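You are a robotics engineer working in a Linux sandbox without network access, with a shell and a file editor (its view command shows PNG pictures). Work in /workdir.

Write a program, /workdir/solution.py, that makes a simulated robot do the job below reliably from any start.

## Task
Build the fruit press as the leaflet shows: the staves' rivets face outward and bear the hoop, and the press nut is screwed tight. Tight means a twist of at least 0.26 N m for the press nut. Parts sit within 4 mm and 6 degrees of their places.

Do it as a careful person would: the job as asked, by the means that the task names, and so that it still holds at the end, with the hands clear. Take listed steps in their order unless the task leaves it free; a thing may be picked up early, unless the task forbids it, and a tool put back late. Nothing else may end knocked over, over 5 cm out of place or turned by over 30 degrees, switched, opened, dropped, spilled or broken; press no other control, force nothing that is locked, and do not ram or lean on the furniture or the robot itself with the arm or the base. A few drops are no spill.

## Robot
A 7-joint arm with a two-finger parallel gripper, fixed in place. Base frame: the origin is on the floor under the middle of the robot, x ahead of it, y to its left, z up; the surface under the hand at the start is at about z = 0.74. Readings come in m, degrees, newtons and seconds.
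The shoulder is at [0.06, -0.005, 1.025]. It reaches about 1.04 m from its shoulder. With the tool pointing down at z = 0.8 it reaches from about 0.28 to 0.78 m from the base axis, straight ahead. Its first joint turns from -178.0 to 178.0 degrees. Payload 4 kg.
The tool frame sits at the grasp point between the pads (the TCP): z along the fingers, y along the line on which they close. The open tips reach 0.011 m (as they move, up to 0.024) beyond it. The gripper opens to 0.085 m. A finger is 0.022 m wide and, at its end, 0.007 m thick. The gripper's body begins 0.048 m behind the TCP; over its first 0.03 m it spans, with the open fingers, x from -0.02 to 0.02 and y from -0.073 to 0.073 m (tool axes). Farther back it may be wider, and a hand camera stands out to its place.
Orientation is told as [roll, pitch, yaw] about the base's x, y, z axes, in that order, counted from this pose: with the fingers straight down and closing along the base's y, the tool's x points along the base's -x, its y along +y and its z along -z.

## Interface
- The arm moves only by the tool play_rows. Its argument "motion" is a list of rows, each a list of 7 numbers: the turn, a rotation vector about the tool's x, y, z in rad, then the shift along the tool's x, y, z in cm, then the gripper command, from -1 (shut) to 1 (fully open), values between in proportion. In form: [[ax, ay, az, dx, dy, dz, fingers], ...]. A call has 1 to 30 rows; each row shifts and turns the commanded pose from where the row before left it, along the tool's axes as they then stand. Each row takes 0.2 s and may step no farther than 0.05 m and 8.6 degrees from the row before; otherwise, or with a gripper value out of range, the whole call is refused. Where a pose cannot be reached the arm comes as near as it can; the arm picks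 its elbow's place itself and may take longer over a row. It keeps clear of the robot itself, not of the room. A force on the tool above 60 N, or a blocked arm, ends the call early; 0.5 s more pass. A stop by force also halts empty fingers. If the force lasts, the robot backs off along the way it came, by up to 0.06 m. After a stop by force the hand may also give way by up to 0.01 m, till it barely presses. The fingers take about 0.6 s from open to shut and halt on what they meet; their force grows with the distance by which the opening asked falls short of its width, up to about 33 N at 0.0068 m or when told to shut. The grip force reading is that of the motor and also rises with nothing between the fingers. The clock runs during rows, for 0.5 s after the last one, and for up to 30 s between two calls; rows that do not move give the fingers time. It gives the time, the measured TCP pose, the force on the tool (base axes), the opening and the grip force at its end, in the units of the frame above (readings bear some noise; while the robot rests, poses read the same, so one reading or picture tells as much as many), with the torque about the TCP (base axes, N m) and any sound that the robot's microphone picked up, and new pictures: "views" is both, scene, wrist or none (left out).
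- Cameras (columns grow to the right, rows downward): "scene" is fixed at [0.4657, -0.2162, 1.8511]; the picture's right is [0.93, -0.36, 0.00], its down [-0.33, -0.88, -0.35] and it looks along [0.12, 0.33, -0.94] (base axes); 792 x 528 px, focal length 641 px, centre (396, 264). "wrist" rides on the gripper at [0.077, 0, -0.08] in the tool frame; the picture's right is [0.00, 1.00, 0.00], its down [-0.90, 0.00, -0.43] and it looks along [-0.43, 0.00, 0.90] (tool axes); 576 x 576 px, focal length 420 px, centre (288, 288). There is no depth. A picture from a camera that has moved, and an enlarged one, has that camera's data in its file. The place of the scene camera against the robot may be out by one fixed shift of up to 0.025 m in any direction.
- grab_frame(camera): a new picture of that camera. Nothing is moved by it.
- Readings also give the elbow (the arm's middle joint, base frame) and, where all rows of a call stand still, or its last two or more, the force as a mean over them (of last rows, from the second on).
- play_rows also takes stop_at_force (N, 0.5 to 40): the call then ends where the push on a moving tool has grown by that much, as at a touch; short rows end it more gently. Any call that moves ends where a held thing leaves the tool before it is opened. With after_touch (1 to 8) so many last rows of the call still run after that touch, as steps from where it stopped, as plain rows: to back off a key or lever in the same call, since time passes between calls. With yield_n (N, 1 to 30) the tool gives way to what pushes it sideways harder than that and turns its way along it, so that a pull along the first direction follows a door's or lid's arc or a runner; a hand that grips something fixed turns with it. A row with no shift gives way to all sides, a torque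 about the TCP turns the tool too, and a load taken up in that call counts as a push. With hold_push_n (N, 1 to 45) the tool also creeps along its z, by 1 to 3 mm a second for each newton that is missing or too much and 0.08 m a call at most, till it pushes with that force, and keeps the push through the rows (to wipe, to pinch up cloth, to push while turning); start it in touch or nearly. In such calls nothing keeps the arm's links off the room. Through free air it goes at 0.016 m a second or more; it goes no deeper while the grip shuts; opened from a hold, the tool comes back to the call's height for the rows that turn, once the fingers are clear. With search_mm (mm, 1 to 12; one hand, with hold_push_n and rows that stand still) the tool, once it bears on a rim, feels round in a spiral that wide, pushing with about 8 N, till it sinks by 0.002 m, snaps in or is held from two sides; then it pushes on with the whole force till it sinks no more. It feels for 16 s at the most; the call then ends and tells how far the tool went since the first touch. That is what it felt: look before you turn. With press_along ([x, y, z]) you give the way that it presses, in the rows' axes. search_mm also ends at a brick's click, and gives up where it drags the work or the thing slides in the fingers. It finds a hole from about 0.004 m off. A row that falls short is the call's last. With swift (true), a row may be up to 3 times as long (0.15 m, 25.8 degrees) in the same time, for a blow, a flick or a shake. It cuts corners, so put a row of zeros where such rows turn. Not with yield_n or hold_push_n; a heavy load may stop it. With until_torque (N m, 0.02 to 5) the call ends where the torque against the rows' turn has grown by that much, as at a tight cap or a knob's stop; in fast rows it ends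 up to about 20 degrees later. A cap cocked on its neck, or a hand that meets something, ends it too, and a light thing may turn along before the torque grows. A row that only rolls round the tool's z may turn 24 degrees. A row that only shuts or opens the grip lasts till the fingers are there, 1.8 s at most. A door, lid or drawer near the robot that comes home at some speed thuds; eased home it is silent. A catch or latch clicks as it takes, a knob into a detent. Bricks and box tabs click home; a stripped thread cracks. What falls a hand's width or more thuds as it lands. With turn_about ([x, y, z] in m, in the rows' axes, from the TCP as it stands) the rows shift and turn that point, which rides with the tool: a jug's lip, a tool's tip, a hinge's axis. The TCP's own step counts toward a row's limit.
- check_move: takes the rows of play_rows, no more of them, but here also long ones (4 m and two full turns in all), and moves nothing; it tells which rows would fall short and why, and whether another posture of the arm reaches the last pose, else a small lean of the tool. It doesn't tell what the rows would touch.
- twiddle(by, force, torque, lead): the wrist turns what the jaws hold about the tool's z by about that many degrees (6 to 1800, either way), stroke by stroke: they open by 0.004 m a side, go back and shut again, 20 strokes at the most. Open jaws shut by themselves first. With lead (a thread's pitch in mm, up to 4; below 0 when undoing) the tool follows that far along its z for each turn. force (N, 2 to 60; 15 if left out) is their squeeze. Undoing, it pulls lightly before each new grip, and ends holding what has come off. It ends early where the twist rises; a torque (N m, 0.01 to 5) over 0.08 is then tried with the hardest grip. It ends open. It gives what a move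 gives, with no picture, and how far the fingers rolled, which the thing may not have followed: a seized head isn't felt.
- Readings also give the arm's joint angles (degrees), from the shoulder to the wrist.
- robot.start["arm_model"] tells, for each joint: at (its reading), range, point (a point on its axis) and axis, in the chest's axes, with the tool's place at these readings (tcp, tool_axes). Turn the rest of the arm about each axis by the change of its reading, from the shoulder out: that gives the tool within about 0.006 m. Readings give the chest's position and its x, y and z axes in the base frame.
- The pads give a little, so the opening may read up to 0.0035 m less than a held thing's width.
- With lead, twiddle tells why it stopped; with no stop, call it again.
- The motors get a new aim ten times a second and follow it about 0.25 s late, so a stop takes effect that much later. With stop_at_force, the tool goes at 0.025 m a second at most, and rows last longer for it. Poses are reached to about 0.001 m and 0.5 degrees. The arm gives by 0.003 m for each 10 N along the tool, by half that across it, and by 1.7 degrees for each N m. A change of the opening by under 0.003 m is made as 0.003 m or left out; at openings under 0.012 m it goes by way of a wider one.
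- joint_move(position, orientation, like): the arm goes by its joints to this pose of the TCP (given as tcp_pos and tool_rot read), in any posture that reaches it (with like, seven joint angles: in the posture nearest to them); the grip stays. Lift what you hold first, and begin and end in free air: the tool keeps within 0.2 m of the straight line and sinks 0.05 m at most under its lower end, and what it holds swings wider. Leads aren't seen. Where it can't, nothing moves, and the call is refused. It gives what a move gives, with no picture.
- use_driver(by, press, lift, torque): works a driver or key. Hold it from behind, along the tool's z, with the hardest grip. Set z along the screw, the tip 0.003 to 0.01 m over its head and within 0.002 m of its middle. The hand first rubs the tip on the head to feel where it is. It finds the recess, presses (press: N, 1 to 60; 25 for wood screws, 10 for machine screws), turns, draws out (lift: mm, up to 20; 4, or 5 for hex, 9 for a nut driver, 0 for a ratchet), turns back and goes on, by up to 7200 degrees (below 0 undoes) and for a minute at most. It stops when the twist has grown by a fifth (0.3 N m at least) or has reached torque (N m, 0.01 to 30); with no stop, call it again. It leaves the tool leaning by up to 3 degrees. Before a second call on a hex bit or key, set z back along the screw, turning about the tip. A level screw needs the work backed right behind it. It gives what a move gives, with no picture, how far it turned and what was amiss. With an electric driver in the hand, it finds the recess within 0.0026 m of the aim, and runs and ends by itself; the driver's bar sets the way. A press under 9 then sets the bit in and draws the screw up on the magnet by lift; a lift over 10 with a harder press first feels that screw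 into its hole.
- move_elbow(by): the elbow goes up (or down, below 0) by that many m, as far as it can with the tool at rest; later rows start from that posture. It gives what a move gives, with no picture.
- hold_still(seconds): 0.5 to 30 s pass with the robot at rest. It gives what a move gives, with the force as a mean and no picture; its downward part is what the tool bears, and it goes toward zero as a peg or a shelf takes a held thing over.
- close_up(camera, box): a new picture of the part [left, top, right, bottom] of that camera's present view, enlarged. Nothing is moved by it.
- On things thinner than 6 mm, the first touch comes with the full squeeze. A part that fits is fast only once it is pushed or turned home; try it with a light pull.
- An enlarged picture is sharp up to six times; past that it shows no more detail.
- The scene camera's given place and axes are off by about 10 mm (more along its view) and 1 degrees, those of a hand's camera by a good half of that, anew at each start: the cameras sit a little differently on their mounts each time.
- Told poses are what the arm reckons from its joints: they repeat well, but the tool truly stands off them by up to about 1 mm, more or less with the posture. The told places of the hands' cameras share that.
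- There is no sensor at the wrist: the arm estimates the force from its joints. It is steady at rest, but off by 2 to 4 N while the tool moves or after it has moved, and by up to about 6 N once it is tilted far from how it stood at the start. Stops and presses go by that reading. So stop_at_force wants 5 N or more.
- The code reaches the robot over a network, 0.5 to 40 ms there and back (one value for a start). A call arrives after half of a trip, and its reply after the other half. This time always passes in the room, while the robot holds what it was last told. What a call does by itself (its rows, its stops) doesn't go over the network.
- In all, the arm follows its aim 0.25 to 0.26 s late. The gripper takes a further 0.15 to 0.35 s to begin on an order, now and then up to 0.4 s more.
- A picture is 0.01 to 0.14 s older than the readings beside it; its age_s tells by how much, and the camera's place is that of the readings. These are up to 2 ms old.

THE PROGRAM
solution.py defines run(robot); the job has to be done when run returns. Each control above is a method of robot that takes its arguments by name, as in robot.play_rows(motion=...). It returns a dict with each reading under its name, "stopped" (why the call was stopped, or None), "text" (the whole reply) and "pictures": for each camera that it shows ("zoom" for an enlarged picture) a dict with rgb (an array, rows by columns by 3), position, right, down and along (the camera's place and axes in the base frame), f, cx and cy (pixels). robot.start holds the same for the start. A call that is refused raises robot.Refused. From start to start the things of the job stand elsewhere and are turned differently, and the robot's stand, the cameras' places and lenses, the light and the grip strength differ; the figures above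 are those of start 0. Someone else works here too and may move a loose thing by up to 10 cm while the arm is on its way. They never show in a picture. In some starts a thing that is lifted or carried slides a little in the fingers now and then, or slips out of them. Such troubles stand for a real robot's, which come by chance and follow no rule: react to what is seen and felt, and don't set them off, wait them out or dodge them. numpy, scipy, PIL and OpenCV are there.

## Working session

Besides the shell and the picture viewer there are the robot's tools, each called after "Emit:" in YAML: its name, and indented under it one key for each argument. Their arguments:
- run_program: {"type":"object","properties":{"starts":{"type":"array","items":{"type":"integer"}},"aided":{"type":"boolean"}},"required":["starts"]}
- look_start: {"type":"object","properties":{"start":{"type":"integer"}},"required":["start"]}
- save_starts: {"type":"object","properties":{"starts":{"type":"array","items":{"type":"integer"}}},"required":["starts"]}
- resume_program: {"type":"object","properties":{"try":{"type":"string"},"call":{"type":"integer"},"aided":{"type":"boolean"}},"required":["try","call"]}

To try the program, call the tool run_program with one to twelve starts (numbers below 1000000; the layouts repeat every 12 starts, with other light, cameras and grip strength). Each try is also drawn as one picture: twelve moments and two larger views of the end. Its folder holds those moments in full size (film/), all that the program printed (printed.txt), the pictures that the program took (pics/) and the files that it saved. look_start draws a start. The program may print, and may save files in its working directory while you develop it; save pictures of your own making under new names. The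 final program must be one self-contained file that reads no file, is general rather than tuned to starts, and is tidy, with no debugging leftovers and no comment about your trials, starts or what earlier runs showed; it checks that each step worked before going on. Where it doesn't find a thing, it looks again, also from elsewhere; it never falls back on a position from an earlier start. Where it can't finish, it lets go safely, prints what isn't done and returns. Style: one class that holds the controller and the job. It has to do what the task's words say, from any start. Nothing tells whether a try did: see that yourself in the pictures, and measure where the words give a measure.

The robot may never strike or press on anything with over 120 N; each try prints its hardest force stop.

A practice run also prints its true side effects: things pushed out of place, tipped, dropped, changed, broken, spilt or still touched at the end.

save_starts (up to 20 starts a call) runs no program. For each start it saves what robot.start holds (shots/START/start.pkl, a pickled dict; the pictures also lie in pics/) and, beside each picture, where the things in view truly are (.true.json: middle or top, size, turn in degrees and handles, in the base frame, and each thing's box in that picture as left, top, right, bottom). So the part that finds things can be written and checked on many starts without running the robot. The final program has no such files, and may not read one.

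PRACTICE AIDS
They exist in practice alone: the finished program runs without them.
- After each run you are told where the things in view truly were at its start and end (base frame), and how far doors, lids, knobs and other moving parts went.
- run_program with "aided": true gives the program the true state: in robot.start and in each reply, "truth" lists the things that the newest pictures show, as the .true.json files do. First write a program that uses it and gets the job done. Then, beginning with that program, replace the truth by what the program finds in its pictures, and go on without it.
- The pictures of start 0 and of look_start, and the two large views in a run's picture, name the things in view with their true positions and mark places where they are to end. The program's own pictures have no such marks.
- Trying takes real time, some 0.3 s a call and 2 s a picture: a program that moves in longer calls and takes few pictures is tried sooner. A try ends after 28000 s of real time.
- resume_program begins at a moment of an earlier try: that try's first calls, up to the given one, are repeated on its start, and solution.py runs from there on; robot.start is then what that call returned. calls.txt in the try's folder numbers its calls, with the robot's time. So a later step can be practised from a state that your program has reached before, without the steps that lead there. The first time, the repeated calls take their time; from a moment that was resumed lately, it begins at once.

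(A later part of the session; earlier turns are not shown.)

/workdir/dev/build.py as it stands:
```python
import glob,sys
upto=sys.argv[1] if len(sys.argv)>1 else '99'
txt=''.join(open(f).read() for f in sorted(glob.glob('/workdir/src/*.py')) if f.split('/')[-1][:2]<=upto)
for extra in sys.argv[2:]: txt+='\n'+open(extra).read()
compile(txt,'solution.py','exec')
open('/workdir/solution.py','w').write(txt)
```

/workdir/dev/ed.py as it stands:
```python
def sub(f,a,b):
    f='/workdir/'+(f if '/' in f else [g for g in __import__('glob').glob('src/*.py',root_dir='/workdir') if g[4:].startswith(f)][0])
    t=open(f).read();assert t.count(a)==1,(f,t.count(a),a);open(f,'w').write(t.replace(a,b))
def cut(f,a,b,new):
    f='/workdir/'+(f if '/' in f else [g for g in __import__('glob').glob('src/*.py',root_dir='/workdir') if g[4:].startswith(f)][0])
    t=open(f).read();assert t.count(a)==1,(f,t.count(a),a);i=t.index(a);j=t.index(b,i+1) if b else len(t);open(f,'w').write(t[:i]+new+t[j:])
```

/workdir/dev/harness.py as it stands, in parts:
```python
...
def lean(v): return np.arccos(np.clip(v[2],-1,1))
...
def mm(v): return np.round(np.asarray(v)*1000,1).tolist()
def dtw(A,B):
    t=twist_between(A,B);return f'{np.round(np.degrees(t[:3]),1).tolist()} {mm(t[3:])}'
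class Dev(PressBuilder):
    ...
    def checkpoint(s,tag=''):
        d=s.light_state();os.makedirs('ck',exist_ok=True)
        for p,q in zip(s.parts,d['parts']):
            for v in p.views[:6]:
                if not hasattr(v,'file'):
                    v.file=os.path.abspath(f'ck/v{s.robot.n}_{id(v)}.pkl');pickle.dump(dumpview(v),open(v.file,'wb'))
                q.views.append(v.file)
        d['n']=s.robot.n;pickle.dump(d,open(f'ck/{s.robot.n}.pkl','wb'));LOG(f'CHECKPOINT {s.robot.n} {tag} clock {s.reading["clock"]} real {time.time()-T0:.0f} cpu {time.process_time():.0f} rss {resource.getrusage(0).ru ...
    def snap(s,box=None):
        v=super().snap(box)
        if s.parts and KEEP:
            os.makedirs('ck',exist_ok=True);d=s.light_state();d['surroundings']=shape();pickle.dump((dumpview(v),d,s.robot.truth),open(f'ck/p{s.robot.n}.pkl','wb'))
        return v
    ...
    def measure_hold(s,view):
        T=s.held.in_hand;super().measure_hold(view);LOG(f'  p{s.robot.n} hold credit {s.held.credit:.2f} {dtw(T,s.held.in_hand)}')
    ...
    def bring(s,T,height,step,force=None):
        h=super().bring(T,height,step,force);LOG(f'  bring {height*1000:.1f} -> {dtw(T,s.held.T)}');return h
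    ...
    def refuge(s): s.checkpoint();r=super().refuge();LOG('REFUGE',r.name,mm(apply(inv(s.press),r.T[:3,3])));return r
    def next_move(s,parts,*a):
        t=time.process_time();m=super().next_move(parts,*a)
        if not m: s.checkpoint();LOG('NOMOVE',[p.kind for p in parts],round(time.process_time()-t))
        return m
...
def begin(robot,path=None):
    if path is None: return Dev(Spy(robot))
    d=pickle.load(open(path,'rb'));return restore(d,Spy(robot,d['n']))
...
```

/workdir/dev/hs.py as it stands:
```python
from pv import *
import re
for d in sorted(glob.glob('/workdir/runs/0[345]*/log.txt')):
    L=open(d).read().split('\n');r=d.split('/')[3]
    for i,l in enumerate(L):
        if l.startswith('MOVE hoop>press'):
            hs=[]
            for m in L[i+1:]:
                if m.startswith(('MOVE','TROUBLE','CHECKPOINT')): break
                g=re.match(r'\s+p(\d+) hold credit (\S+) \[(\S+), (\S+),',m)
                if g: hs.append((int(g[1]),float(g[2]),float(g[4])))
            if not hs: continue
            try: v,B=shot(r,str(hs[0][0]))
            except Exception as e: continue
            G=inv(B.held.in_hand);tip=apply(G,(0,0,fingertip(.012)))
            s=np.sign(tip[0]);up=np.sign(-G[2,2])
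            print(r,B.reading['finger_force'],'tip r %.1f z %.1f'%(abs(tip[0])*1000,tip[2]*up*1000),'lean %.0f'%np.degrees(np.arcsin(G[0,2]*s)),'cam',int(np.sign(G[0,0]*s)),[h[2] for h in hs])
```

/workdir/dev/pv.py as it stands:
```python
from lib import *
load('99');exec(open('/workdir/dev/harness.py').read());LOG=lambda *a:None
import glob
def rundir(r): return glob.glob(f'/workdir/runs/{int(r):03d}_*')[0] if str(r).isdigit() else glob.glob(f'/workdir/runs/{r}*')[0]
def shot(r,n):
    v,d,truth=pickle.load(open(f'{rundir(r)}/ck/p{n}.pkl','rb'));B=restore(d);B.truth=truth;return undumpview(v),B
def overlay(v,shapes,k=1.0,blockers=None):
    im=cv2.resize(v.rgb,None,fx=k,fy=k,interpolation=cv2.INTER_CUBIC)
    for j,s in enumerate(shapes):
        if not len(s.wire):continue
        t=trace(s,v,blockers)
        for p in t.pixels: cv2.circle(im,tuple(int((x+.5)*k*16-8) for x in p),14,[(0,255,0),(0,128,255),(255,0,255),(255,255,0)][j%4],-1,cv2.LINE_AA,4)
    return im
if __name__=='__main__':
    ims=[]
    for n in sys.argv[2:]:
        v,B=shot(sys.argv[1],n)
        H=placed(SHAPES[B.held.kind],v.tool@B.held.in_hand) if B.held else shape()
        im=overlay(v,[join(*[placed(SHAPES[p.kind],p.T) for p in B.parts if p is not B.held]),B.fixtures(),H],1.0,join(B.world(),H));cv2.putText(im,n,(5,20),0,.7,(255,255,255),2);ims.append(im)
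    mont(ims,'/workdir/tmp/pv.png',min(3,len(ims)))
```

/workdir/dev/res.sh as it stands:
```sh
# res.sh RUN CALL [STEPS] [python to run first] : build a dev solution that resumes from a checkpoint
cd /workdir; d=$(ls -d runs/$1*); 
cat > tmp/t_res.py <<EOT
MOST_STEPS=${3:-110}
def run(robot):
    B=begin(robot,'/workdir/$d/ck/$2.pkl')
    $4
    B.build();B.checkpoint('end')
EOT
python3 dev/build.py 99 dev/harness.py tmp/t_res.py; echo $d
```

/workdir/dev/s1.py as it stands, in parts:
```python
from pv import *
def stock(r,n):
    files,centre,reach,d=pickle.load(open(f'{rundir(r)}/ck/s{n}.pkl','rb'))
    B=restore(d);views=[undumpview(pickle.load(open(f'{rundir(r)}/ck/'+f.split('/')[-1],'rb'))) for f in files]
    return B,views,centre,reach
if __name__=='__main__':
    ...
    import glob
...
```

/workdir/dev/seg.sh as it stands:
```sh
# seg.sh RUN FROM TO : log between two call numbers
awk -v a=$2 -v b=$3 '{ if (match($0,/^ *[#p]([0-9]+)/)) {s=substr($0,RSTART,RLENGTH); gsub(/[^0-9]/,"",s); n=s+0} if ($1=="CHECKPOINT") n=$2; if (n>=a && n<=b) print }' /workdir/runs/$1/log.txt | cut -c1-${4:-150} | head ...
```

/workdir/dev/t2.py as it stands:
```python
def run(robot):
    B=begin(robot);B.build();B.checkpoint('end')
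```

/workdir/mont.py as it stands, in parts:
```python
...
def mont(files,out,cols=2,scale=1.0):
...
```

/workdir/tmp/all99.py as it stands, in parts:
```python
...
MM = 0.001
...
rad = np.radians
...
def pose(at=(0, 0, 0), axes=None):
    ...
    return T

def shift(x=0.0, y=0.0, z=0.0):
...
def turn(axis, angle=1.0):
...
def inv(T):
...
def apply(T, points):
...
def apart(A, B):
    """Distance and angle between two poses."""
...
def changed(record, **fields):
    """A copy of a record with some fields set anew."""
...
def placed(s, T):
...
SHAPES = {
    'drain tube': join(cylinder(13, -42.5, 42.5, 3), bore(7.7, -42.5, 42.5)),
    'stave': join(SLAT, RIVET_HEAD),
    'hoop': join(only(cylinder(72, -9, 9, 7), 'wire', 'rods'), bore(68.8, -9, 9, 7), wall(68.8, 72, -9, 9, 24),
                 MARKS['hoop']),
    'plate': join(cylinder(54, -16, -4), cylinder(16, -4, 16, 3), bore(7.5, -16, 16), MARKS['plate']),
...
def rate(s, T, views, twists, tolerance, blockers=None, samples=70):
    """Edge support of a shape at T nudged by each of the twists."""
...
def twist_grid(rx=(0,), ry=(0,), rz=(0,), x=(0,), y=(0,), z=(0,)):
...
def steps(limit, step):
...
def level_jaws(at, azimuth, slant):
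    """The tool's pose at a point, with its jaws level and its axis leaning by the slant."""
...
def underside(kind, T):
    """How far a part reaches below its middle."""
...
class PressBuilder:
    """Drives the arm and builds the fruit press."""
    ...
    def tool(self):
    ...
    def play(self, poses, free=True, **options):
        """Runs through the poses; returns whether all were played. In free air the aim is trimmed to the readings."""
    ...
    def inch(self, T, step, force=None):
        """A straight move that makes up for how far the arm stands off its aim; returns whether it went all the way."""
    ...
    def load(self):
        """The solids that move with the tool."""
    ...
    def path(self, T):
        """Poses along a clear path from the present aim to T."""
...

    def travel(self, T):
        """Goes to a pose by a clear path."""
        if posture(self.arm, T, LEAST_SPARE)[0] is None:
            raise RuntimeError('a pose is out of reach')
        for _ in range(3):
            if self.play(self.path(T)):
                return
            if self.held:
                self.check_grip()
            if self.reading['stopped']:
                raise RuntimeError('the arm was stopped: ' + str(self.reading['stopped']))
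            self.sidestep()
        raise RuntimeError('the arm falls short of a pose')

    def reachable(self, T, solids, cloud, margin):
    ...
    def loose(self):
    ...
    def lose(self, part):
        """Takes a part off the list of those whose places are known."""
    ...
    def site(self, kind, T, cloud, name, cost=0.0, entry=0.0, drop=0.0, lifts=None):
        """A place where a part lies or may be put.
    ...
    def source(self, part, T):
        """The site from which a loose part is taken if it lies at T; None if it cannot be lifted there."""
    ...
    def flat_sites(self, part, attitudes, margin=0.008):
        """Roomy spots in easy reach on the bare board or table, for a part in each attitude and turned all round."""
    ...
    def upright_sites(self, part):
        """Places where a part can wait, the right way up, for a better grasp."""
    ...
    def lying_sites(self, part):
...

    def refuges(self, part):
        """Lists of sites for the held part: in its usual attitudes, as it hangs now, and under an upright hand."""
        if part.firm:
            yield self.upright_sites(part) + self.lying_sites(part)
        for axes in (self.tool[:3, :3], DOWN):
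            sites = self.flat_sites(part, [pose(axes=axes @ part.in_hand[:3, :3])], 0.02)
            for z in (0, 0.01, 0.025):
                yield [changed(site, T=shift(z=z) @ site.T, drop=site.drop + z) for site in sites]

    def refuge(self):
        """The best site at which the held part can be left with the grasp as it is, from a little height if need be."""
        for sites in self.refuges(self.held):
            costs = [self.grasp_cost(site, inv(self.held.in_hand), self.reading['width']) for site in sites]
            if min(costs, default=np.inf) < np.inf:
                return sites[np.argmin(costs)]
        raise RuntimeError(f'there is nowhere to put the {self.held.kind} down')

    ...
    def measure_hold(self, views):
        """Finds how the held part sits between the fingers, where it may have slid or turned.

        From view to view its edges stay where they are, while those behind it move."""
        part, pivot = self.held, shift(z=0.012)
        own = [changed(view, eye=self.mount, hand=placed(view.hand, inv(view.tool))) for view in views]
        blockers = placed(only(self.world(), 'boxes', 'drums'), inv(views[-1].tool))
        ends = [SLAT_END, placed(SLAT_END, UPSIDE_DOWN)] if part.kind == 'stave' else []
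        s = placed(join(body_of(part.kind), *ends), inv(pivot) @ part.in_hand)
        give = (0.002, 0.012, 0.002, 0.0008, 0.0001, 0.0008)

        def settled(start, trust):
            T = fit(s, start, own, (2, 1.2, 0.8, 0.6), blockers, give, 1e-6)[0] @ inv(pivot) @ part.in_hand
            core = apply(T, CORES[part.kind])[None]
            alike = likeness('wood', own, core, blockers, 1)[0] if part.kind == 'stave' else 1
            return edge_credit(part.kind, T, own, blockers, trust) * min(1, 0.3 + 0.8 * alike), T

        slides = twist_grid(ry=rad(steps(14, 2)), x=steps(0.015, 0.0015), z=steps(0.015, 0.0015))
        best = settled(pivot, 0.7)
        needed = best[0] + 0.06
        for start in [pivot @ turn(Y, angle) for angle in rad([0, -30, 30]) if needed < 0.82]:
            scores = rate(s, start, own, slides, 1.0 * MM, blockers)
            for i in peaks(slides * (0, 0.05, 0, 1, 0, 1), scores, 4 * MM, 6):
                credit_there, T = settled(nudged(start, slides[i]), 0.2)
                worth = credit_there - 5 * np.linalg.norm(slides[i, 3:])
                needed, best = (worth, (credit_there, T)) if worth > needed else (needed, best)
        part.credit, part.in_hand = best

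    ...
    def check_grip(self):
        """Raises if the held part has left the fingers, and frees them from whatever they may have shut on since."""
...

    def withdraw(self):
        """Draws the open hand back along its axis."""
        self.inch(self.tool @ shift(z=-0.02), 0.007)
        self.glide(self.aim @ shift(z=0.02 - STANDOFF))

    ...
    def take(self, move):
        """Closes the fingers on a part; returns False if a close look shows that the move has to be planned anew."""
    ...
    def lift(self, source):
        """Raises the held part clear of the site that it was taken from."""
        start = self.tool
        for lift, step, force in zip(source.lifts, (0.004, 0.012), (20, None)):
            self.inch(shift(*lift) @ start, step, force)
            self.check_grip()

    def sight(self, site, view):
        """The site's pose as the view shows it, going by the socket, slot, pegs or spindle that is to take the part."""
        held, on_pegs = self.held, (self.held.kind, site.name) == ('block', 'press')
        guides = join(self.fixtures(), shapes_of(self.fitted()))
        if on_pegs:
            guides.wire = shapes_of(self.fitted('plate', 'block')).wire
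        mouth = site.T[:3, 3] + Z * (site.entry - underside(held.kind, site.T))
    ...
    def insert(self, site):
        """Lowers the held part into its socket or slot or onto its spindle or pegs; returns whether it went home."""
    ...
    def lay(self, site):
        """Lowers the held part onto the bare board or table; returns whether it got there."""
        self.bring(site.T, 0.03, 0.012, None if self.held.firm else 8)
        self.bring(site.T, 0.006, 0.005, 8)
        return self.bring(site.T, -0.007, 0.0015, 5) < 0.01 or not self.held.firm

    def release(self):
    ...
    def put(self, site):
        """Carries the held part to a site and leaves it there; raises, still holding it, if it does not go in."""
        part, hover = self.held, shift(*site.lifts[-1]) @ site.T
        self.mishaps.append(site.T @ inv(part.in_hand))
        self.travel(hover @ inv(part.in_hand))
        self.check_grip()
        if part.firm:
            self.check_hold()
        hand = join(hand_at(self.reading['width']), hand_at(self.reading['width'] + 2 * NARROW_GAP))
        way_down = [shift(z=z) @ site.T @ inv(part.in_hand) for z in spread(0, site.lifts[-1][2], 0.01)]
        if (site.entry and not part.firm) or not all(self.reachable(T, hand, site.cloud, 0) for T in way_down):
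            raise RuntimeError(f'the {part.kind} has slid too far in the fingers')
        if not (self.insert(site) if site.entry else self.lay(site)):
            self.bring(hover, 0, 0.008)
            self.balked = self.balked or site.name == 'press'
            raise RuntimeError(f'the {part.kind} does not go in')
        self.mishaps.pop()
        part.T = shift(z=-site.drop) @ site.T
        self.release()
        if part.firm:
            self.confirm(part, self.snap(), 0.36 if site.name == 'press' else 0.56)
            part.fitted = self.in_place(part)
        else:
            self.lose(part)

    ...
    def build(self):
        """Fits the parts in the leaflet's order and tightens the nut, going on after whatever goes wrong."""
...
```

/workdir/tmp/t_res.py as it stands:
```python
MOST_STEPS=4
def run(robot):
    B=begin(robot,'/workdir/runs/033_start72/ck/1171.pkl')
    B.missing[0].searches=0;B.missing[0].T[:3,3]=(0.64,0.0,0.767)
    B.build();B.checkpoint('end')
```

```bash
cd /workdir/dev; python3 hs.py | sort -k2 -n | awk '{printf "%s %s z%s %s%s | ", substr($1,10),$2,$7,$12,$13; if (NR%4==0) print ""}'; echo; python3 - <<'EOF'
import pickle,glob
d=pickle.load(open('/workdir/shots/2139/start.pkl','rb'));print({k:v for k,v in d.items() if k not in('pictures','arm_model','text')});print(d['text'][:600])
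EOF
```

```text
63 20.8 z-4.8 [0.2,-0.7] | 1200 20.9 z-4.9 [-0.6,-0.6] | 2139 21.1 z-5.4 [-0.4,-0.1] | 2139 22.0 z-9.7 [-9.9,-8.3] | 
81 22.2 z-5.2 [-0.1,0.0] | 65 23.4 z-3.1 [-0.3,-0.4] | 84 23.5 z-5.9 [-0.6,-0.8] | 2023 23.8 z-5.0 [-0.1,-0.5] | 
2094 24.2 z-5.3 [0.2,0.2] | 64 24.5 z-2.7 [0.2,-0.7] | 2062 24.5 z-3.7 [-0.0,-0.6] | 1203 24.8 z-3.3 [0.2,-0.4] | 
61 25.0 z-5.2 [-0.3,-0.3] | 79 25.6 z-5.0 [-0.2,-0.3] | 2084 25.7 z-4.3 [-0.2,-0.4] | 87 26.0 z-6.2 [-0.5,-0.7] | 
72 26.9 z-2.6 [-5.8,-0.4] | 54 27.8 z-5.5 [-0.1,-0.3] | 90 28.9 z-4.9 [0.2,-0.4] | 2054 29.8 z-4.7 [-0.2,-0.4] | 
82 30.0 z-6.5 [-0.8,-0.4] | 62 30.7 z-3.9 [-0.3,-0.5] | 66 30.9 z3.5 [0.5,0.0] | 69 31.0 z-6.5 [-0.6,-0.6] | 
70 31.1 z-7.1 [0.6,0.2] | 73 31.6 z-4.3 [0.7,0.0] | 68 31.9 z-6.3 [-0.4,-0.2] | 1204 32.5 z-4.7 [0.6,0.1] | 
1202 33.2 z-4.5 [-1.5,-0.3] | 53 33.7 z-4.8 [-0.2,-0.4] | 49 34.8 z-4.6 [-0.4,-0.5] | 2036 36.7 z-5.2 [0.1,-0.5] | 
80 37.3 z-6.5 [-0.4,-0.2] | 76 37.8 z-6.2 [0.0,-0.3] | 2093 37.8 z-4.3 [-0.4,-0.6] | 60 38.4 z-4.7 [0.3,-0.4] | 
2075 38.6 z-4.9 [-0.1,-0.4] | 86 38.9 z-3.5 [0.4,0.1] | 85 39.0 z-6.1 [-0.2,0.9] | 88 39.0 z-4.6 [0.1,-0.3] | 
75 39.9 z-5.5 [-0.7,-0.3] | 89 40.3 z-3.8 [0.1,-0.1] | 1205 40.6 z-4.9 [0.0,-0.3] | 2140 42.3 z-5.8 [-0.1,-0.2] | 
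67 43.6 z-3.8 [0.2,-0.2] | 2037 43.6 z-4.4 [-1.6,-0.1] | 1201 43.9 z-4.6 [-0.2,-0.3] | 95 44.5 z-4.2 [0.7,0.1] | 
52 44.6 z-4.0 [-3.9,-0.4] | 
{'stopped': None, 'clock': 0.0, 'tcp_pos': [0.4031, 0.2564, 1.1024], 'tool_rot': [0.0, 0.0, 0.1], 'wrist_force': [0.0, 0.0, 0.0], 'moment': [0.0, 0.0, 0.0], 'width': 0.0853, 'finger_force': 0.1, 'joint angles': [29.3, 16.2, -10.3, 77.2, 2.9, 86.8, 140.7], 'elbow': [0.1638, 0.052, 1.4291], 'chest position': [-0.0001, -0.0, 1.0248], 'chest axes': [[1.0, -0.0002, 0.0], [0.0002, 1.0, 0.0], [0.0, 0.0, 1.0]]}
clock: 0.0
tcp_pos: [0.4031, 0.2564, 1.1024]
tool_rot: [0.0, 0.0, 0.1]
wrist_force: [0.0, 0.0, 0.0]
moment: [0.0, 0.0, 0.0]
width: 0.0853
finger_force: 0.1
joint angles: [29.3, 16.2, -10.3, 77.2, 2.9, 86.8, 140.7]
elbow: [0.1638, 0.052, 1.4291]
chest position: [-0.0001, -0.0, 1.0248]
chest axes: [[1.0, -0.0002, 0.0], [0.0002, 1.0, 0.0], [0.0, 0.0, 1.0]]
```

```bash
cd /workdir; cat > tmp/t_h.py <<'EOT'
def run(robot):
    B=begin(robot,'/workdir/runs/051_start2139/ck/1183.pkl')
    def look(tag):
        v=B.snap();T=B.held.in_hand;best=None
        for a in range(-60,31,1):
            P=shift(z=0.02)@turn(Y,rad(a))@shift(z=-0.02)@T
            own=[changed(v,eye=B.mount,hand=placed(v.hand,inv(v.tool)))]
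            c=rate(SHAPES['hoop'],P,own,twist_grid(x=steps(.006,.002),z=steps(.006,.002)),1.5*MM).max()
            best=max(best or (0,0),(round(float(c),2),a))
        r=B.reading;print(tag,r['clock'],'swing',best,'ff',r['finger_force'],'F',r['wrist_force'],'w',r['width'])
    for k,(deeper,step) in enumerate([(0,None),(0,None),(0,0.002),(0.002,None)]):
        hoop=[p for p in B.loose() if p.kind=='hoop'][0];hoop.moves=0
        m=B.next_move([hoop]);m.grasp=m.grasp@shift(z=deeper)
        if not B.take(m): B.take(m)
        start=B.tool
        if step: B.inch(shift(z=0.045)@start,step)
        else: B.lift(m.source)
        look(f'{k} lift')
        B.inch(shift(z=0.003)@start,0.004);B.inch(shift(z=-0.003)@start,0.001,6);look(f'{k} down')
        hoop.T=m.source.T;B.release()
EOT
python3 dev/build.py 99 dev/harness.py tmp/t_h.py
```

```text
(no output)
```

Emit:
resume_program:
  try: "051_start2139"
  call: 1183

```text
start 2139: the program ran to its end; ended at 1695 s after 71 calls; force stops 0; side effects: none; picture: runs/053_start2139/film.png
truly, at the start (base frame, m): press stave middle [0.323, 0.366, 0.757], turned -156.0 degrees; press stave middle [0.198, 0.66, 0.795], turned -126.0 degrees; press stave middle [0.319, 0.448, 0.757], turned -121.0 degrees; press stave middle [0.51, 0.521, 0.757], turned -126.0 degrees; press stave middle [0.123, 0.52, 0.754], turned -4.0 degrees; press stave middle [0.199, 0.426, 0.757], turned -151.0 degrees; press stave middle [0.44, 0.44, 0.757], turned -136.0 degrees; press stave middle [0.565, 0.526, 0.795], turned 128.0 degrees; press stave middle [0.256, 0.688, 0.795], turned -140.0 degrees; press stave middle [0.273, 0.609, 0.756], turned 67.0 degrees; pressing block middle [0.407, 0.68, 0.758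], turned -26.0 degrees; pressing block middle [0.279, 0.322, 0.769], turned 127.0 degrees; drain tube middle [0.422, 0.583, 0.793], turned 166.0 degrees; press hoop middle [0.745, 0.186, 0.76], turned -45.0 degrees; pressing plate middle [0.601, 0.106, 0.767], turned -45.0 degrees; thrust disc middle [0.858, 0.049, 0.757], turned 174.0 degrees
truly, at the end (base frame, m): press stave middle [0.533, 0.36, 0.842], turned 171.0 degrees; press stave middle [0.494, 0.354, 0.842], turned -153.0 degrees; press stave middle [0.552, 0.239, 0.842], turned 27.0 degrees; press stave middle [0.58, 0.267, 0.842], turned 63.0 degrees; press stave middle [0.466, 0.326, 0.842], turned -117.0 degrees; pressing block middle [0.407, 0.68, 0.758], turned -26.0 degrees; pressing block middle [0.279, 0.322, 0.769], turned 127.0 degrees; drain tube middle [0.524, 0.296, 0.829], turned 137.0 degrees; press hoop middle [0.744, 0.187, 0.76], turned -46.0 degrees; pressing plate middle [0.601, 0.106, 0.767], turned -45.0 degrees; thrust disc middle [0.858, 0.049, 0.757], turned 174.0 degrees; brass washer middle [0.738, -0.023, 0.76], turned -45.0 degrees; press nut middle [0.797, -0.095, 0.756], turned 44.0 degrees; press pan middle [0.517, 0.291, 0.857], turned -45.0 degrees; press parts board middle [0.523, 0.297, 0.755], turned -45.0 degrees; press leaflet middle [0.996, 0.359, 0.873], turned -37.0 degrees
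0 lift 1616.2 swing (0.72, 5) ff 22.0 F [-1.1, -0.9, -3.0] w 0.012
0 down 1622.2 swing (0.73, 4) ff 21.7 F [-1.1, -0.7, 3.1] w 0.012
1 lift 1638.6 swing (0.72, 4) ff 21.9 F [0.4, -0.3, -2.6] w 0.012
1 down 1644.8 swing (0.73, 4) ff 22.3 F [0.0, -0.5, -1.5] w 0.012
2 lift 1663.2 swing (0.72, 4) ff 22.6 F [0.3, -0.1, -2.9] w 0.012
2 down 1668.9 swing (0.73, 3) ff 22.0 F [-1.3, -0.3, 1.6] w 0.012
3 lift 1685.0 swing (0.72, 4) ff 21.6 F [-0.5, -0.3, -2.7] w 0.012
3 down 1690.9 swing (0.73, 4) ff 21.4 F [-1.3, -1.0, 3.7] w 0.012
```

```bash
cd /workdir; diff -rq src tmp/src_bak15; cat dev/ed.py
```

```text
def sub(f,a,b):
    f='/workdir/'+(f if '/' in f else [g for g in __import__('glob').glob('src/*.py',root_dir='/workdir') if g[4:].startswith(f)][0])
    t=open(f).read();assert t.count(a)==1,(f,t.count(a),a);open(f,'w').write(t.replace(a,b))
def cut(f,a,b,new):
    f='/workdir/'+(f if '/' in f else [g for g in __import__('glob').glob('src/*.py',root_dir='/workdir') if g[4:].startswith(f)][0])
    t=open(f).read();assert t.count(a)==1,(f,t.count(a),a);i=t.index(a);j=t.index(b,i+1) if b else len(t);open(f,'w').write(t[:i]+new+t[j:])
```

```bash
cd /workdir; python3 - <<'EOF'
import sys;sys.path.insert(0,'/workdir/dev')
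from ed import *
sub('50','''    def travel(self, T):
''','''    def follow(self, poses):
        """Runs along a path. The hoop can swing down about its lug, so it is carried slowly and looked at on the way."""
        if not (self.held and self.held.kind == 'hoop'):
            return self.play(poses)
        for i in range(0, len(poses), 4):
            if self.sagged():
                raise RuntimeError('the hoop has swung down in the fingers')
            if not self.play(poses[i:i + 4], stop_at_force=10):
                return False
        return True

    def travel(self, T):
''')
sub('50','if self.play(self.path(T)):','if self.follow(self.path(T)):')
sub('60','''        for start in [pivot @ turn(Y, angle) for angle in rad([0, -30, 30]) if needed < 0.82]:
''','''        swings = [0, -30, 30] + [-55, 55, -80, 80, -105, 105] * (part.kind == 'hoop' and needed < 0.7)
        for start in [pivot @ turn(Y, angle) for angle in rad(swings) if needed < 0.82]:
''')
sub('60','''    def withdraw(self):
''','''    def sagged(self):
        """Whether the held part has turned in the fingers by more than can be put up with; if so, notes how it sits."""
        part, before = self.held, self.held.in_hand
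        self.measure_hold([self.snap()])
        if apart(before, part.in_hand)[1] < rad(7 + 3 * part.setbacks):
            part.in_hand = before
        return part.in_hand is not before

    def withdraw(self):
''')
sub('60','''        """Raises the held part clear of the site that it was taken from."""
''','''        """Raises the held part clear of the site that it was taken from; a hoop that sags is put back."""
''')
sub('60','''            self.inch(shift(*lift) @ start, step, force)
            self.check_grip()
''','''            self.inch(shift(*lift) @ start, step, force)
            self.check_grip()
        if self.held.kind == 'hoop' and self.sagged():
            self.inch(start, 0.004, 12)
            self.held.T = source.T
            self.lose(self.held)
            self.release()
            raise RuntimeError('the hoop sags in the fingers')
''')
sub('60',"self.bring(site.T, 0.03, 0.012, None if self.held.firm else 8)\n        self.bring(site.T, 0.006, 0.005, 8)","self.bring(site.T, 0.03, 0.012, 8)\n        self.bring(site.T, 0.006, 0.005, 8)")
sub('60','''        if (site.entry and not part.firm) or not all(self.reachable(T, hand, site.cloud, 0) for T in way_down):
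''','''        astray = (site.entry and not part.firm) or apart(self.tool, way_down[0])[1] > rad(40)
        if astray or not all(self.reachable(T, hand, site.cloud, 0) for T in way_down):
''')
cut('55','    def refuges(self, part):','    def refuge(self):','''    def refuges(self, part):
        """Lists of sites for the held part: in its usual attitudes, then as it sits in the hand, the flattest first."""
        if part.firm:
            yield self.upright_sites(part) + self.lying_sites(part)
        hands = [self.tool] + [level_jaws((0, 0, 0), 0, slant) for slant in rad(steps(50, 25))]
        for R in sorted((pose(axes=(T @ part.in_hand)[:3, :3]) for T in hands), key=lambda R: underside(part.kind, R)):
            sites = self.flat_sites(part, [R], 0.02)
            for z in (0, 0.01, 0.025):
                yield [changed(site, T=shift(z=z) @ site.T, drop=site.drop + z) for site in sites]

''')
EOF
awk 'length>120' src/*.py; python3 dev/build.py 99 dev/harness.py dev/t2.py
cd dev; cat > hs2.py <<'EOF'
from pv import *
from s1 import mont
ims=[]
for r,ns in (('051_start2139',(1195,1198)),('033_start66',None)):
  if ns is None:
    import re
    L=open(rundir(r)+'/log.txt').read();seg=L[:L.index('TROUBLE 1356')];ns=[int(x) for x in re.findall(r'p(\d+) hold credit',seg)[-2:]]
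  for n in ns:
    v,B=shot(r,n);T=B.held.in_hand;t=time.time()
    PressBuilder.measure_hold(B,[v]);print(r,n,round(B.held.credit,2),dtw(T,B.held.in_hand),round(time.time()-t,1))
    H=placed(SHAPES['hoop'],v.tool@B.held.in_hand);ims.append(overlay(v,[H]))
    try:
        t=time.time();s=PressBuilder.refuge(B);print('  refuge',mm(apply(inv(B.press),s.T[:3,3])),'tilt',np.degrees(np.arccos(abs(s.T[2,2]))).round(),'lean',np.degrees(lean(-(s.T@inv(B.held.in_hand))[:3,2])).round(),round(time.time()-t,1))
    except Exception as e: print(repr(e))
mont(ims,'/workdir/tmp/pv.png',4,0.7)
EOF
python3 hs2.py
```

```text
        """Runs along a path. The hoop can swing down about its lug, so it is carried slowly and looked at on the way."""Traceback (most recent call last):
  File "/workdir/dev/hs2.py", line 10, in <module>
    PressBuilder.measure_hold(B,[v]);print(r,n,round(B.held.credit,2),dtw(T,B.held.in_hand),round(time.time()-t,1))
    ~~~~~~~~~~~~~~~~~~~~~~~~~^^^^^^^
  File "/workdir/tmp/all99.py", line 2289, in measure_hold
    swings = [0, -30, 30] + [-55, 55, -80, 80, -105, 105] * (part.kind == 'hoop' and needed < 0.7)
                            ~~~~~~~~~~~~~~~~~~~~~~~~~~~~~~^~~~~~~~~~~~~~~~~~~~~~~~~~~~~~~~~~~~~~~~
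TypeError: can't multiply sequence by non-int of type 'numpy.bool'
```

View /workdir/tmp/pv.png

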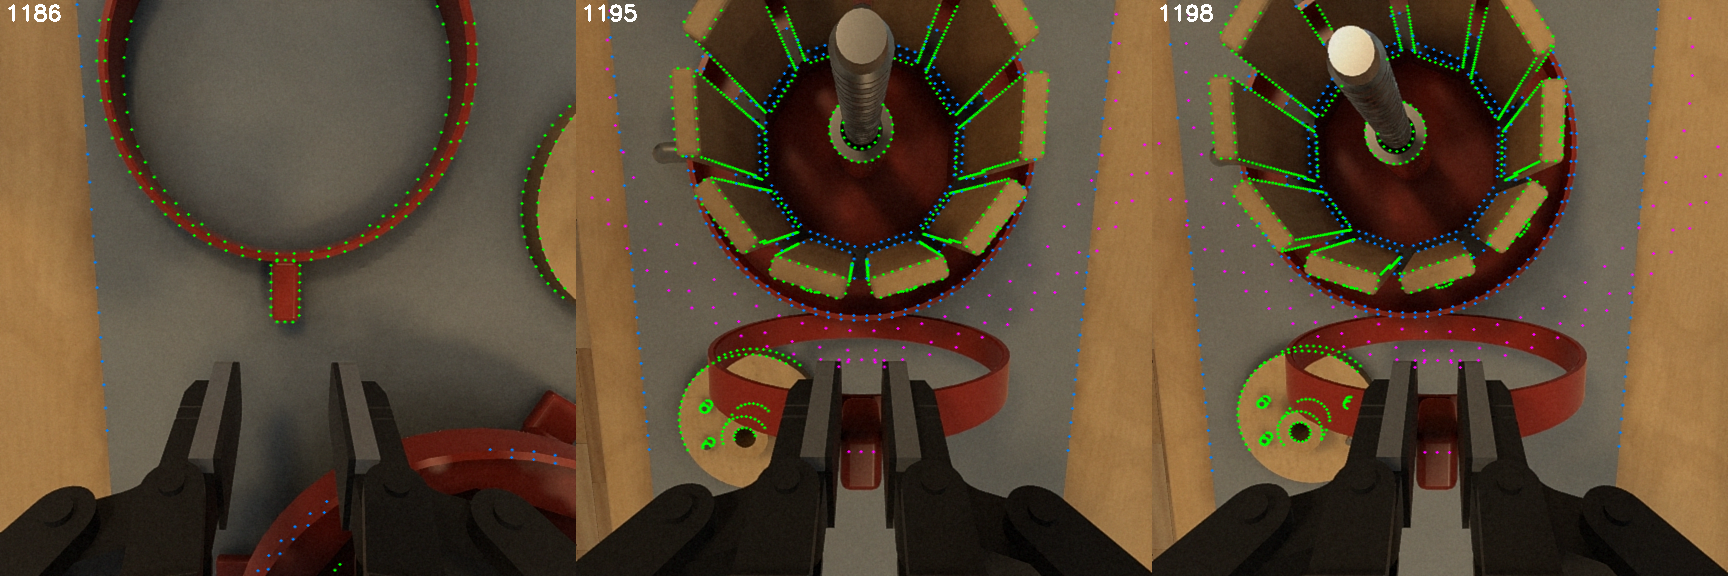

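```bash
cd /workdir; python3 - <<'EOF'
import sys;sys.path.insert(0,'/workdir/dev')
from ed import *
sub('60',"swings = [0, -30, 30] + [-55, 55, -80, 80, -105, 105] * (part.kind == 'hoop' and needed < 0.7)","swings = steps(100, 25) if part.kind == 'hoop' and needed < 0.7 else [0, -30, 30]")
sub('50',"Runs along a path. The hoop can swing down about its lug, so it is carried slowly and looked at on the way.","Runs along a path. The hoop can swing down about its lug, so it is carried slowly and kept an eye on.")
EOF
awk 'length>120' src/*.py; python3 dev/build.py 99 dev/harness.py dev/t2.py; cd dev; python3 hs2.py
```

```text
051_start2139 1195 0.62 [0.2, -91.7, 0.0] [-125.5, -0.3, 60.0] 1.5
  refuge [-520.0, -100.0, -18.9] tilt 23.0 lean 50.0 1.5
051_start2139 1198 0.68 [0.3, -92.1, -0.1] [-125.7, -0.5, 60.0] 1.6
  refuge [-520.0, -100.0, -20.1] tilt 23.0 lean 50.0 0.8
033_start66 1352 0.61 [-0.0, -94.0, -0.0] [-154.4, 0.0, -13.6] 1.5
  refuge [220.0, 60.0, -5.4] tilt 9.0 lean 50.0 1.5
033_start66 1355 0.38 [0.0, -0.0, -0.0] [-0.1, -0.0, -0.2] 1.6
  refuge [220.0, 60.0, -46.0] tilt 0.0 lean 45.0 1.1
```

View /workdir/tmp/pv.png

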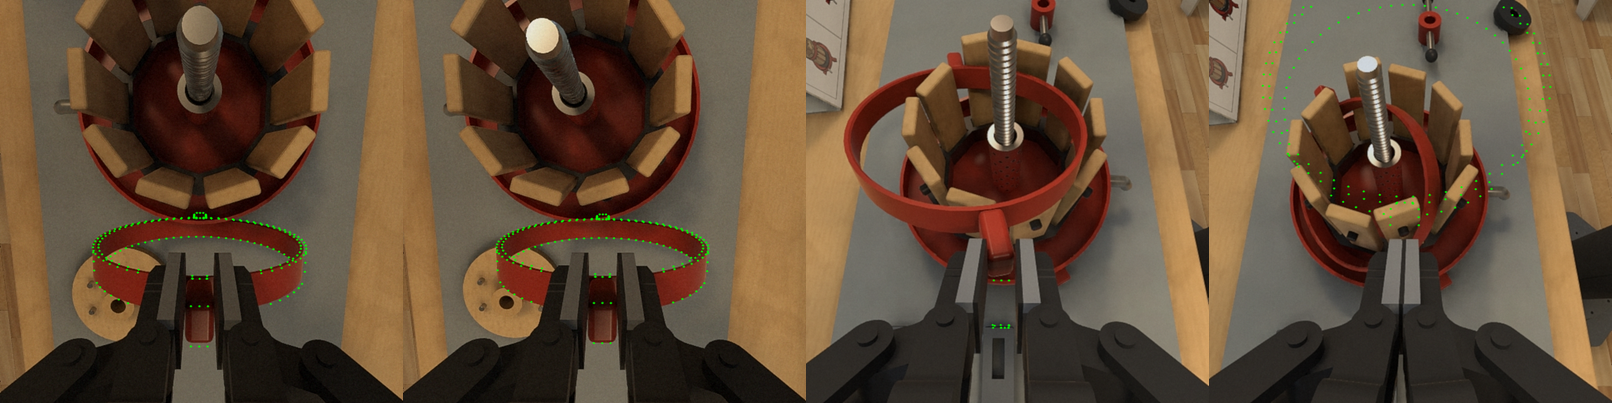

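```bash
cd /workdir; sh dev/res.sh 051_start2139 1183 4 "B.reviewed=True"
```

```text
runs/051_start2139
```

Emit:
resume_program:
  try: "051_start2139"
  call: 1183

```text
start 2139: the program ran to its end; ended at 1765 s after 134 calls; force stops 0; side effects: none; picture: runs/054_start2139/film.png
truly, at the start (base frame, m): press stave middle [0.323, 0.366, 0.757], turned -156.0 degrees; press stave middle [0.198, 0.66, 0.795], turned -126.0 degrees; press stave middle [0.319, 0.448, 0.757], turned -121.0 degrees; press stave middle [0.51, 0.521, 0.757], turned -126.0 degrees; press stave middle [0.123, 0.52, 0.754], turned -4.0 degrees; press stave middle [0.199, 0.426, 0.757], turned -151.0 degrees; press stave middle [0.44, 0.44, 0.757], turned -136.0 degrees; press stave middle [0.565, 0.526, 0.795], turned 128.0 degrees; press stave middle [0.256, 0.688, 0.795], turned -140.0 degrees; press stave middle [0.273, 0.609, 0.756], turned 67.0 degrees; pressing block middle [0.407, 0.68, 0.758], turned -26.0 degrees; pressing block middle [0.279, 0.322, 0.769], turned 127.0 degrees; drain tube middle [0.422, 0.583, 0.793], turned 166.0 degrees; press hoop middle [0.745, 0.186, 0.76], turned -45.0 degrees; pressing plate middle [0.601, 0.106, 0.767], turned -45.0 degrees; thrust disc middle [0.858, 0.049, 0.757], turned 174.0 degrees
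truly, at the end (base frame, m): press stave middle [0.533, 0.36, 0.842], turned 171.0 degrees; press stave middle [0.569, 0.342, 0.842], turned 136.0 degrees; press stave middle [0.494, 0.354, 0.842], turned -153.0 degrees; press stave middle [0.46, 0.287, 0.842], turned -81.0 degrees; press stave middle [0.553, 0.239, 0.842], turned 27.0 degrees; press stave middle [0.478, 0.251, 0.842], turned -45.0 degrees; press stave middle [0.587, 0.307, 0.842], turned 99.0 degrees; press stave middle [0.581, 0.267, 0.842], turned 63.0 degrees; press stave middle [0.513, 0.233, 0.842], turned -9.0 degrees; press stave middle [0.466, 0.326, 0.842], turned -117.0 degrees; pressing block middle [0.503, 0.273, 0.902], turned -41.0 degrees; pressing block middle [0.545, 0.321, 0.902], turned 138.0 degrees; press hoop middle [0.525, 0.296, 0.88], turned 135.0 degrees; pressing plate middle [0.524, 0.296, 0.888], turned -42.0 degrees; thrust disc middle [0.858, 0.049, 0.757], turned 174.0 degrees; brass washer middle [0.738, -0.023, 0.76], turned -45.0 degrees
Not done: thrust disc not in place, washer not in place, press nut not in place, press nut not tight
```

```bash
cd /workdir; sh dev/seg.sh 054_start2139 1183 1240 130 60
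```

```text
CHECKPOINT 1183  clock 1600.3 real 2 cpu 2 rss 192 {}
MOVE hoop>press firm c2.5 w12 g7 l15/15 sure True to [0.0, 0.0, 70.5] from [235.3, 78.2, -47.9]
   #1184 r18  t1606.5 F[-0.6, -0.3, 0.4] Mz-0.02 w26.0 z0.8465  
  p1186 confirm hoop credit 0.82 [0.0, 0.2, 0.0] [0.0, 0.0, -0.4] 
   #1187 r2  t1608.4 F[0.2, 0.7, 0.5] Mz-0.22 w26.0 z0.8087  
   #1188 r5 stop_a=8 t1609.9 F[-0.3, 0.1, -0.1] Mz-0.1 w26.0 z0.787  
   #1189 r4 stop_a=6 t1611.2 F[0.4, -1.7, 1.0] Mz-0.03 w26.0 z0.7792  
   #1190 r1  t1612.4 F[1.0, -1.8, 0.4] Mz-0.22 w12.0 z0.7793  
   #1191 r4 stop_a=20 t1613.7 F[-0.4, -0.6, -2.5] Mz-0.04 w12.0 z0.7919  
   #1192 r3  t1615.0 F[-1.3, -1.0, -3.2] Mz-0.02 w12.0 z0.8249  
  p1194 hold credit 0.86 [-0.1, -0.5, 0.1] [-0.4, 0.2, -0.0]
  p1195 hold credit 0.85 [-0.1, -0.5, 0.1] [-0.4, 0.2, -0.0]
   #1196 r4 stop_a=10 t1621.0 F[-0.4, 0.3, -1.8] Mz-0.41 w12.0 z0.9277  
   hold Mz -0.42
  p1198 hold credit 0.86 [-0.1, -0.5, 0.1] [-0.4, 0.1, 0.0]
   #1199 r4 stop_a=10 t1626.7 F[0.2, -0.3, -2.8] Mz-0.15 w12.0 z1.0285  
  p1201 hold credit 0.85 [-0.1, -0.5, 0.0] [-0.4, 0.1, 0.1]
   #1202 r4 stop_a=10 t1629.4 F[1.2, 0.6, -1.9] Mz-0.23 w12.0 z1.051  
  p1204 hold credit 0.86 [-0.0, -0.5, 0.0] [-0.5, 0.1, 0.3]
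   #1205 r4 stop_a=10 t1632.0 F[0.3, 0.3, -2.8] Mz-0.06 w12.0 z1.0659  
  p1207 hold credit 0.86 [-0.0, -0.6, 0.0] [-0.6, 0.1, 0.5]
   #1208 r4 stop_a=10 t1634.6 F[1.1, 0.4, -2.5] Mz-0.08 w12.0 z1.0841  
  p1210 hold credit 0.89 [-0.1, -0.7, 0.1] [-0.8, 0.2, 0.6]
   #1211 r4 stop_a=10 t1637.3 F[0.1, 0.0, -1.3] Mz-0.16 w12.0 z1.0655  
  p1213 hold credit 0.85 [-0.1, -0.9, 0.0] [-0.9, 0.1, 0.7]
   #1214 r4 stop_a=10 t1642.2 F[-0.3, -0.6, -1.6] Mz-0.08 w12.0 z0.9837  
  p1216 hold credit 0.83 [-0.1, -0.9, 0.1] [-0.9, 0.2, 0.8]
   #1217 r2 stop_a=10 t1645.3 F[1.0, -0.5, -0.6] Mz0.23 w12.0 z0.9488  
  p1219 hold credit 0.82 [-0.1, -0.9, 0.0] [-0.8, 0.1, 0.8]
   #1220 r1  t1647.0 F[0.0, 0.3, -1.3] Mz0.08 w12.0 z0.9454  
  bring 48.5 -> [0.0, -0.2, -0.0] [0.1, 0.4, 47.7]
   #1223 r3 stop_a=8 t1649.2 F[0.1, 0.5, -0.8] Mz0.16 w12.0 z0.9308  
  bring 33.5 -> [-0.1, 0.1, -0.0] [-0.2, -0.4, 33.3]
  p1225 hold credit 0.85 [-0.0, -0.7, 0.0] [0.4, 0.0, 0.1]
  p1225 sight [-0.0, -0.1, 0.0]
   #1226 r2 stop_a=6 t1651.2 F[0.6, -0.1, -1.2] Mz0.12 w12.0 z0.9265  
  bring 31.0 -> [0.0, 0.1, 0.4] [-0.6, -0.5, 30.1]
   #1227 r1 stop_a=6 t1651.9 F[0.9, 0.4, -2.1] Mz0.05 w12.0 z0.9258  
  bring 28.5 -> [0.2, -0.0, -0.1] [0.3, 0.1, 29.5]
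   #1228 r12 stop_a=6 t1654.8 F[-0.2, 0.3, -1.8] Mz0.07 w12.0 z0.9137  
  bring 17.5 -> [-0.4, 0.2, -0.1] [-0.1, -0.3, 16.9]
   #1229 r3 stop_a=10 t1655.9 F[-0.4, 1.0, -2.0] Mz0.05 w12.0 z0.9007  
  bring 4.0 -> [0.1, -0.3, -0.1] [0.3, 0.3, 3.9]
   #1230 r12 stop_a=7 t1658.1 F[0.5, 0.9, -2.3] Mz-0.08 w12.0 z0.8991 stopped in row 9: the force on the tool changed by as much a
  bring -7.0 -> [0.1, -0.2, -0.1] [1.4, 0.0, 2.5]
   #1231 r1  t1659.3 F[-0.1, 0.4, -0.6] Mz0.09 w21.6 z0.8985  
   #1232 r3  t1660.4 F[1.3, 0.3, -1.4] Mz-0.04 w21.6 z0.9176  
   #1233 r2  t1661.4 F[0.3, 0.9, -0.3] Mz0.15 w21.6 z0.9656  
  p1235 confirm hoop credit 0.63 [0.1, -0.1, 0.2] [-0.2, 0.3, -0.1] 
CHECKPOINT 1235  clock 1662.4 real 77 cpu 6 rss 199 {'play': 51, 'hold': 11, 'grab': 9}
MOVE plate>press firm c1.2 w32 g7 l30/30 sure True to [0.0, 0.0, 79.0] from [190.2, -80.0, -41.5]
   #1236 r12  t1668.2 F[0.4, -0.8, 0.7] Mz0.1 w45.6 z0.852  
  p1238 confirm plate credit 0.89 [-0.1, 0.0, 0.1] [0.0, 0.1, 0.2] 
   #1239 r3  t1670.5 F[0.2, -0.5, 0.7] Mz-0.09 w45.6 z0.8167  
   #1240 r5 stop_a=8 t1672.1 F[0.7, -0.7, 1.0] Mz0.05 w45.6 z0.7982  
```

```bash
cd /workdir; cat > tmp/t_h.py <<'EOT'
MOST_STEPS=9
def run(robot):
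    B=begin(robot,'/workdir/runs/051_start2139/ck/1183.pkl');B.reviewed=True
    orig=B.sagged;n=[0]
    def sagged():
        n[0]+=1
        if n[0]==5:
            here=B.aim;T=B.held.in_hand
            for k in range(6):
                B.play([shift(z=-0.07)@here,shift(z=0.07)@here,shift(z=-0.07)@here,shift(z=0.07)@here,here,here],swift=True)
                B.check_grip();B.measure_hold([B.snap()]);a=np.degrees(apart(T,B.held.in_hand)[1]);B.held.in_hand=T;print('shake',a)
                if a>50: break
        return orig()
    B.sagged=sagged
    B.build();B.checkpoint('end')
EOT
python3 dev/build.py 99 dev/harness.py tmp/t_h.py
```

```text
(no output)
```

Emit:
resume_program:
  try: "051_start2139"
  call: 1183

```text
start 2139: the program crashed; ended at 1608 s after 2 calls; force stops 0; side effects: none; picture: runs/055_start2139/film.png
truly, at the start (base frame, m): press stave middle [0.323, 0.366, 0.757], turned -156.0 degrees; press stave middle [0.198, 0.66, 0.795], turned -126.0 degrees; press stave middle [0.319, 0.448, 0.757], turned -121.0 degrees; press stave middle [0.51, 0.521, 0.757], turned -126.0 degrees; press stave middle [0.123, 0.52, 0.754], turned -4.0 degrees; press stave middle [0.199, 0.426, 0.757], turned -151.0 degrees; press stave middle [0.44, 0.44, 0.757], turned -136.0 degrees; press stave middle [0.565, 0.526, 0.795], turned 128.0 degrees; press stave middle [0.256, 0.688, 0.795], turned -140.0 degrees; press stave middle [0.273, 0.609, 0.756], turned 67.0 degrees; pressing block middle [0.407, 0.68, 0.758], turned -26.0 degrees; pressing block middle [0.279, 0.322, 0.769], turned 127.0 degrees; drain tube middle [0.422, 0.583, 0.793], turned 166.0 degrees; press hoop middle [0.745, 0.186, 0.76], turned -45.0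 degrees; pressing plate middle [0.601, 0.106, 0.767], turned -45.0 degrees; thrust disc middle [0.858, 0.049, 0.757], turned 174.0 degrees
truly, at the end (base frame, m): press stave middle [0.533, 0.36, 0.842], turned 171.0 degrees; press stave middle [0.569, 0.342, 0.842], turned 136.0 degrees; press stave middle [0.494, 0.354, 0.842], turned -153.0 degrees; press stave middle [0.46, 0.287, 0.842], turned -81.0 degrees; press stave middle [0.552, 0.239, 0.842], turned 27.0 degrees; press stave middle [0.478, 0.251, 0.842], turned -45.0 degrees; press stave middle [0.587, 0.307, 0.842], turned 99.0 degrees; press stave middle [0.58, 0.267, 0.842], turned 63.0 degrees; press stave middle [0.513, 0.233, 0.842], turned -9.0 degrees; press stave middle [0.466, 0.326, 0.842], turned -117.0 degrees; pressing block middle [0.407, 0.68, 0.758], turned -26.0 degrees; pressing block middle [0.279, 0.322, 0.769], turned 127.0 degrees; drain tube middle [0.524, 0.296, 0.829], turned 137.0 degrees; press hoop middle [0.745, 0.186, 0.76], turned -45.0 degrees; pressing plate middle [0.601, 0.106, 0.767], turned -45.0 degrees; thrust disc middle [0.858, 0.049, 0.757], turned 174.0 degrees
Setback: Can't get local object 'run.<locals>.sagged'
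Setback: Can't get local object 'run.<locals>.sagged'
Setback: Can't get local object 'run.<locals>.sagged'
Setback: Can't get local object 'run.<locals>.sagged'
Setback: Can't get local object 'run.<locals>.sagged'
Setback: Can't get local object 'run.<locals>.sagged'
Setback: Can't get local object 'run.<locals>.sagged'
Setback: Can't get local object 'run.<locals>.sagged'
Setback: Can't get local object 'run.<locals>.sagged'
Not done: hoop not in place, plate not in place, block not in place, thrust disc not in place, washer not in place, press nut not in place, press nut not tight
Traceback (most recent call last):
  File "solution.py", line 2779, in run
    B.build();B.checkpoint('end')
              ~~~~~~~~~~~~^^^^^^^
  File "solution.py", line 2700, in checkpoint
    d['n']=s.robot.n;pickle.dump(d,open(f'ck/{s.robot.n}.pkl','wb'));LOG(f'CHECKPOINT {s.robot.n} {tag} clock {s.reading["clock"]} real {time.time()-T0:.0f} cpu {time.process_time():.0f} rss {resource.getrusage(0).ru_maxrss//1024} { {k[:4]:round(v) for k,v in SPENT.items()} }')
                     ~~~~~~~~~~~^^^^^^^^^^^^^^^^^^^^^^^^^^^^^^^^^^^^
AttributeError: Can't get local object 'run.<locals>.sagged'
```

```bash
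cd /workdir; sed -i 's/orig=B.sagged;/orig=Dev.sagged;/; s/def sagged():/def sagged(B):/; s/return orig()/return orig(B)/; s/B.sagged=sagged/Dev.sagged=sagged/' tmp/t_h.py; python3 dev/build.py 99 dev/harness.py tmp/t_h.py
```

```text
(no output)
```

Emit:
resume_program:
  try: "051_start2139"
  call: 1183

```text
start 2139: the program ran to its end; ended at 1957 s after 224 calls; force stops 0; side effects: none; picture: runs/056_start2139/film.png
truly, at the start (base frame, m): press stave middle [0.323, 0.366, 0.757], turned -156.0 degrees; press stave middle [0.198, 0.66, 0.795], turned -126.0 degrees; press stave middle [0.319, 0.448, 0.757], turned -121.0 degrees; press stave middle [0.51, 0.521, 0.757], turned -126.0 degrees; press stave middle [0.123, 0.52, 0.754], turned -4.0 degrees; press stave middle [0.199, 0.426, 0.757], turned -151.0 degrees; press stave middle [0.44, 0.44, 0.757], turned -136.0 degrees; press stave middle [0.565, 0.526, 0.795], turned 128.0 degrees; press stave middle [0.256, 0.688, 0.795], turned -140.0 degrees; press stave middle [0.273, 0.609, 0.756], turned 67.0 degrees; pressing block middle [0.407, 0.68, 0.758], turned -26.0 degrees; pressing block middle [0.279, 0.322, 0.769], turned 127.0 degrees; drain tube middle [0.422, 0.583, 0.793], turned 166.0 degrees; press hoop middle [0.745, 0.186, 0.76], turned -45.0 degrees; pressing plate middle [0.601, 0.106, 0.767], turned -45.0 degrees; thrust disc middle [0.858, 0.049, 0.757], turned 174.0 degrees
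truly, at the end (base frame, m): press stave middle [0.533, 0.361, 0.842], turned 171.0 degrees; press stave middle [0.569, 0.342, 0.842], turned 136.0 degrees; press stave middle [0.494, 0.354, 0.842], turned -153.0 degrees; press stave middle [0.46, 0.287, 0.842], turned -81.0 degrees; press stave middle [0.553, 0.239, 0.842], turned 27.0 degrees; press stave middle [0.478, 0.251, 0.842], turned -45.0 degrees; press stave middle [0.587, 0.307, 0.842], turned 99.0 degrees; press stave middle [0.581, 0.267, 0.842], turned 63.0 degrees; press stave middle [0.466, 0.326, 0.842], turned -117.0 degrees; pressing block middle [0.504, 0.273, 0.902], turned -40.0 degrees; pressing block middle [0.545, 0.321, 0.902], turned 140.0 degrees; drain tube middle [0.524, 0.296, 0.829], turned 137.0 degrees; press hoop middle [0.525, 0.297, 0.88], turned -45.0 degrees; pressing plate middle [0.524, 0.297, 0.888], turned -40.0 degrees; thrust disc middle [0.776, 0.198, 0.757], turned 159.0 degrees; brass washer middle [0.738, -0.023, 0.76], turned -45.0 degrees
shake 31.259332572997888
shake 41.637473421796074
shake 43.91967045723441
shake 45.26643278516355
shake 47.11978087585139
shake 47.91048243949083
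Setback: the hoop has swung down in the fingers
Setback: the hoop has swung down in the fingers
Setback: the hoop is not where it was
Setback: the thrust disc has slipped out of the fingers
Not done: thrust disc not in place, washer not in place, press nut not in place, press nut not tight
```

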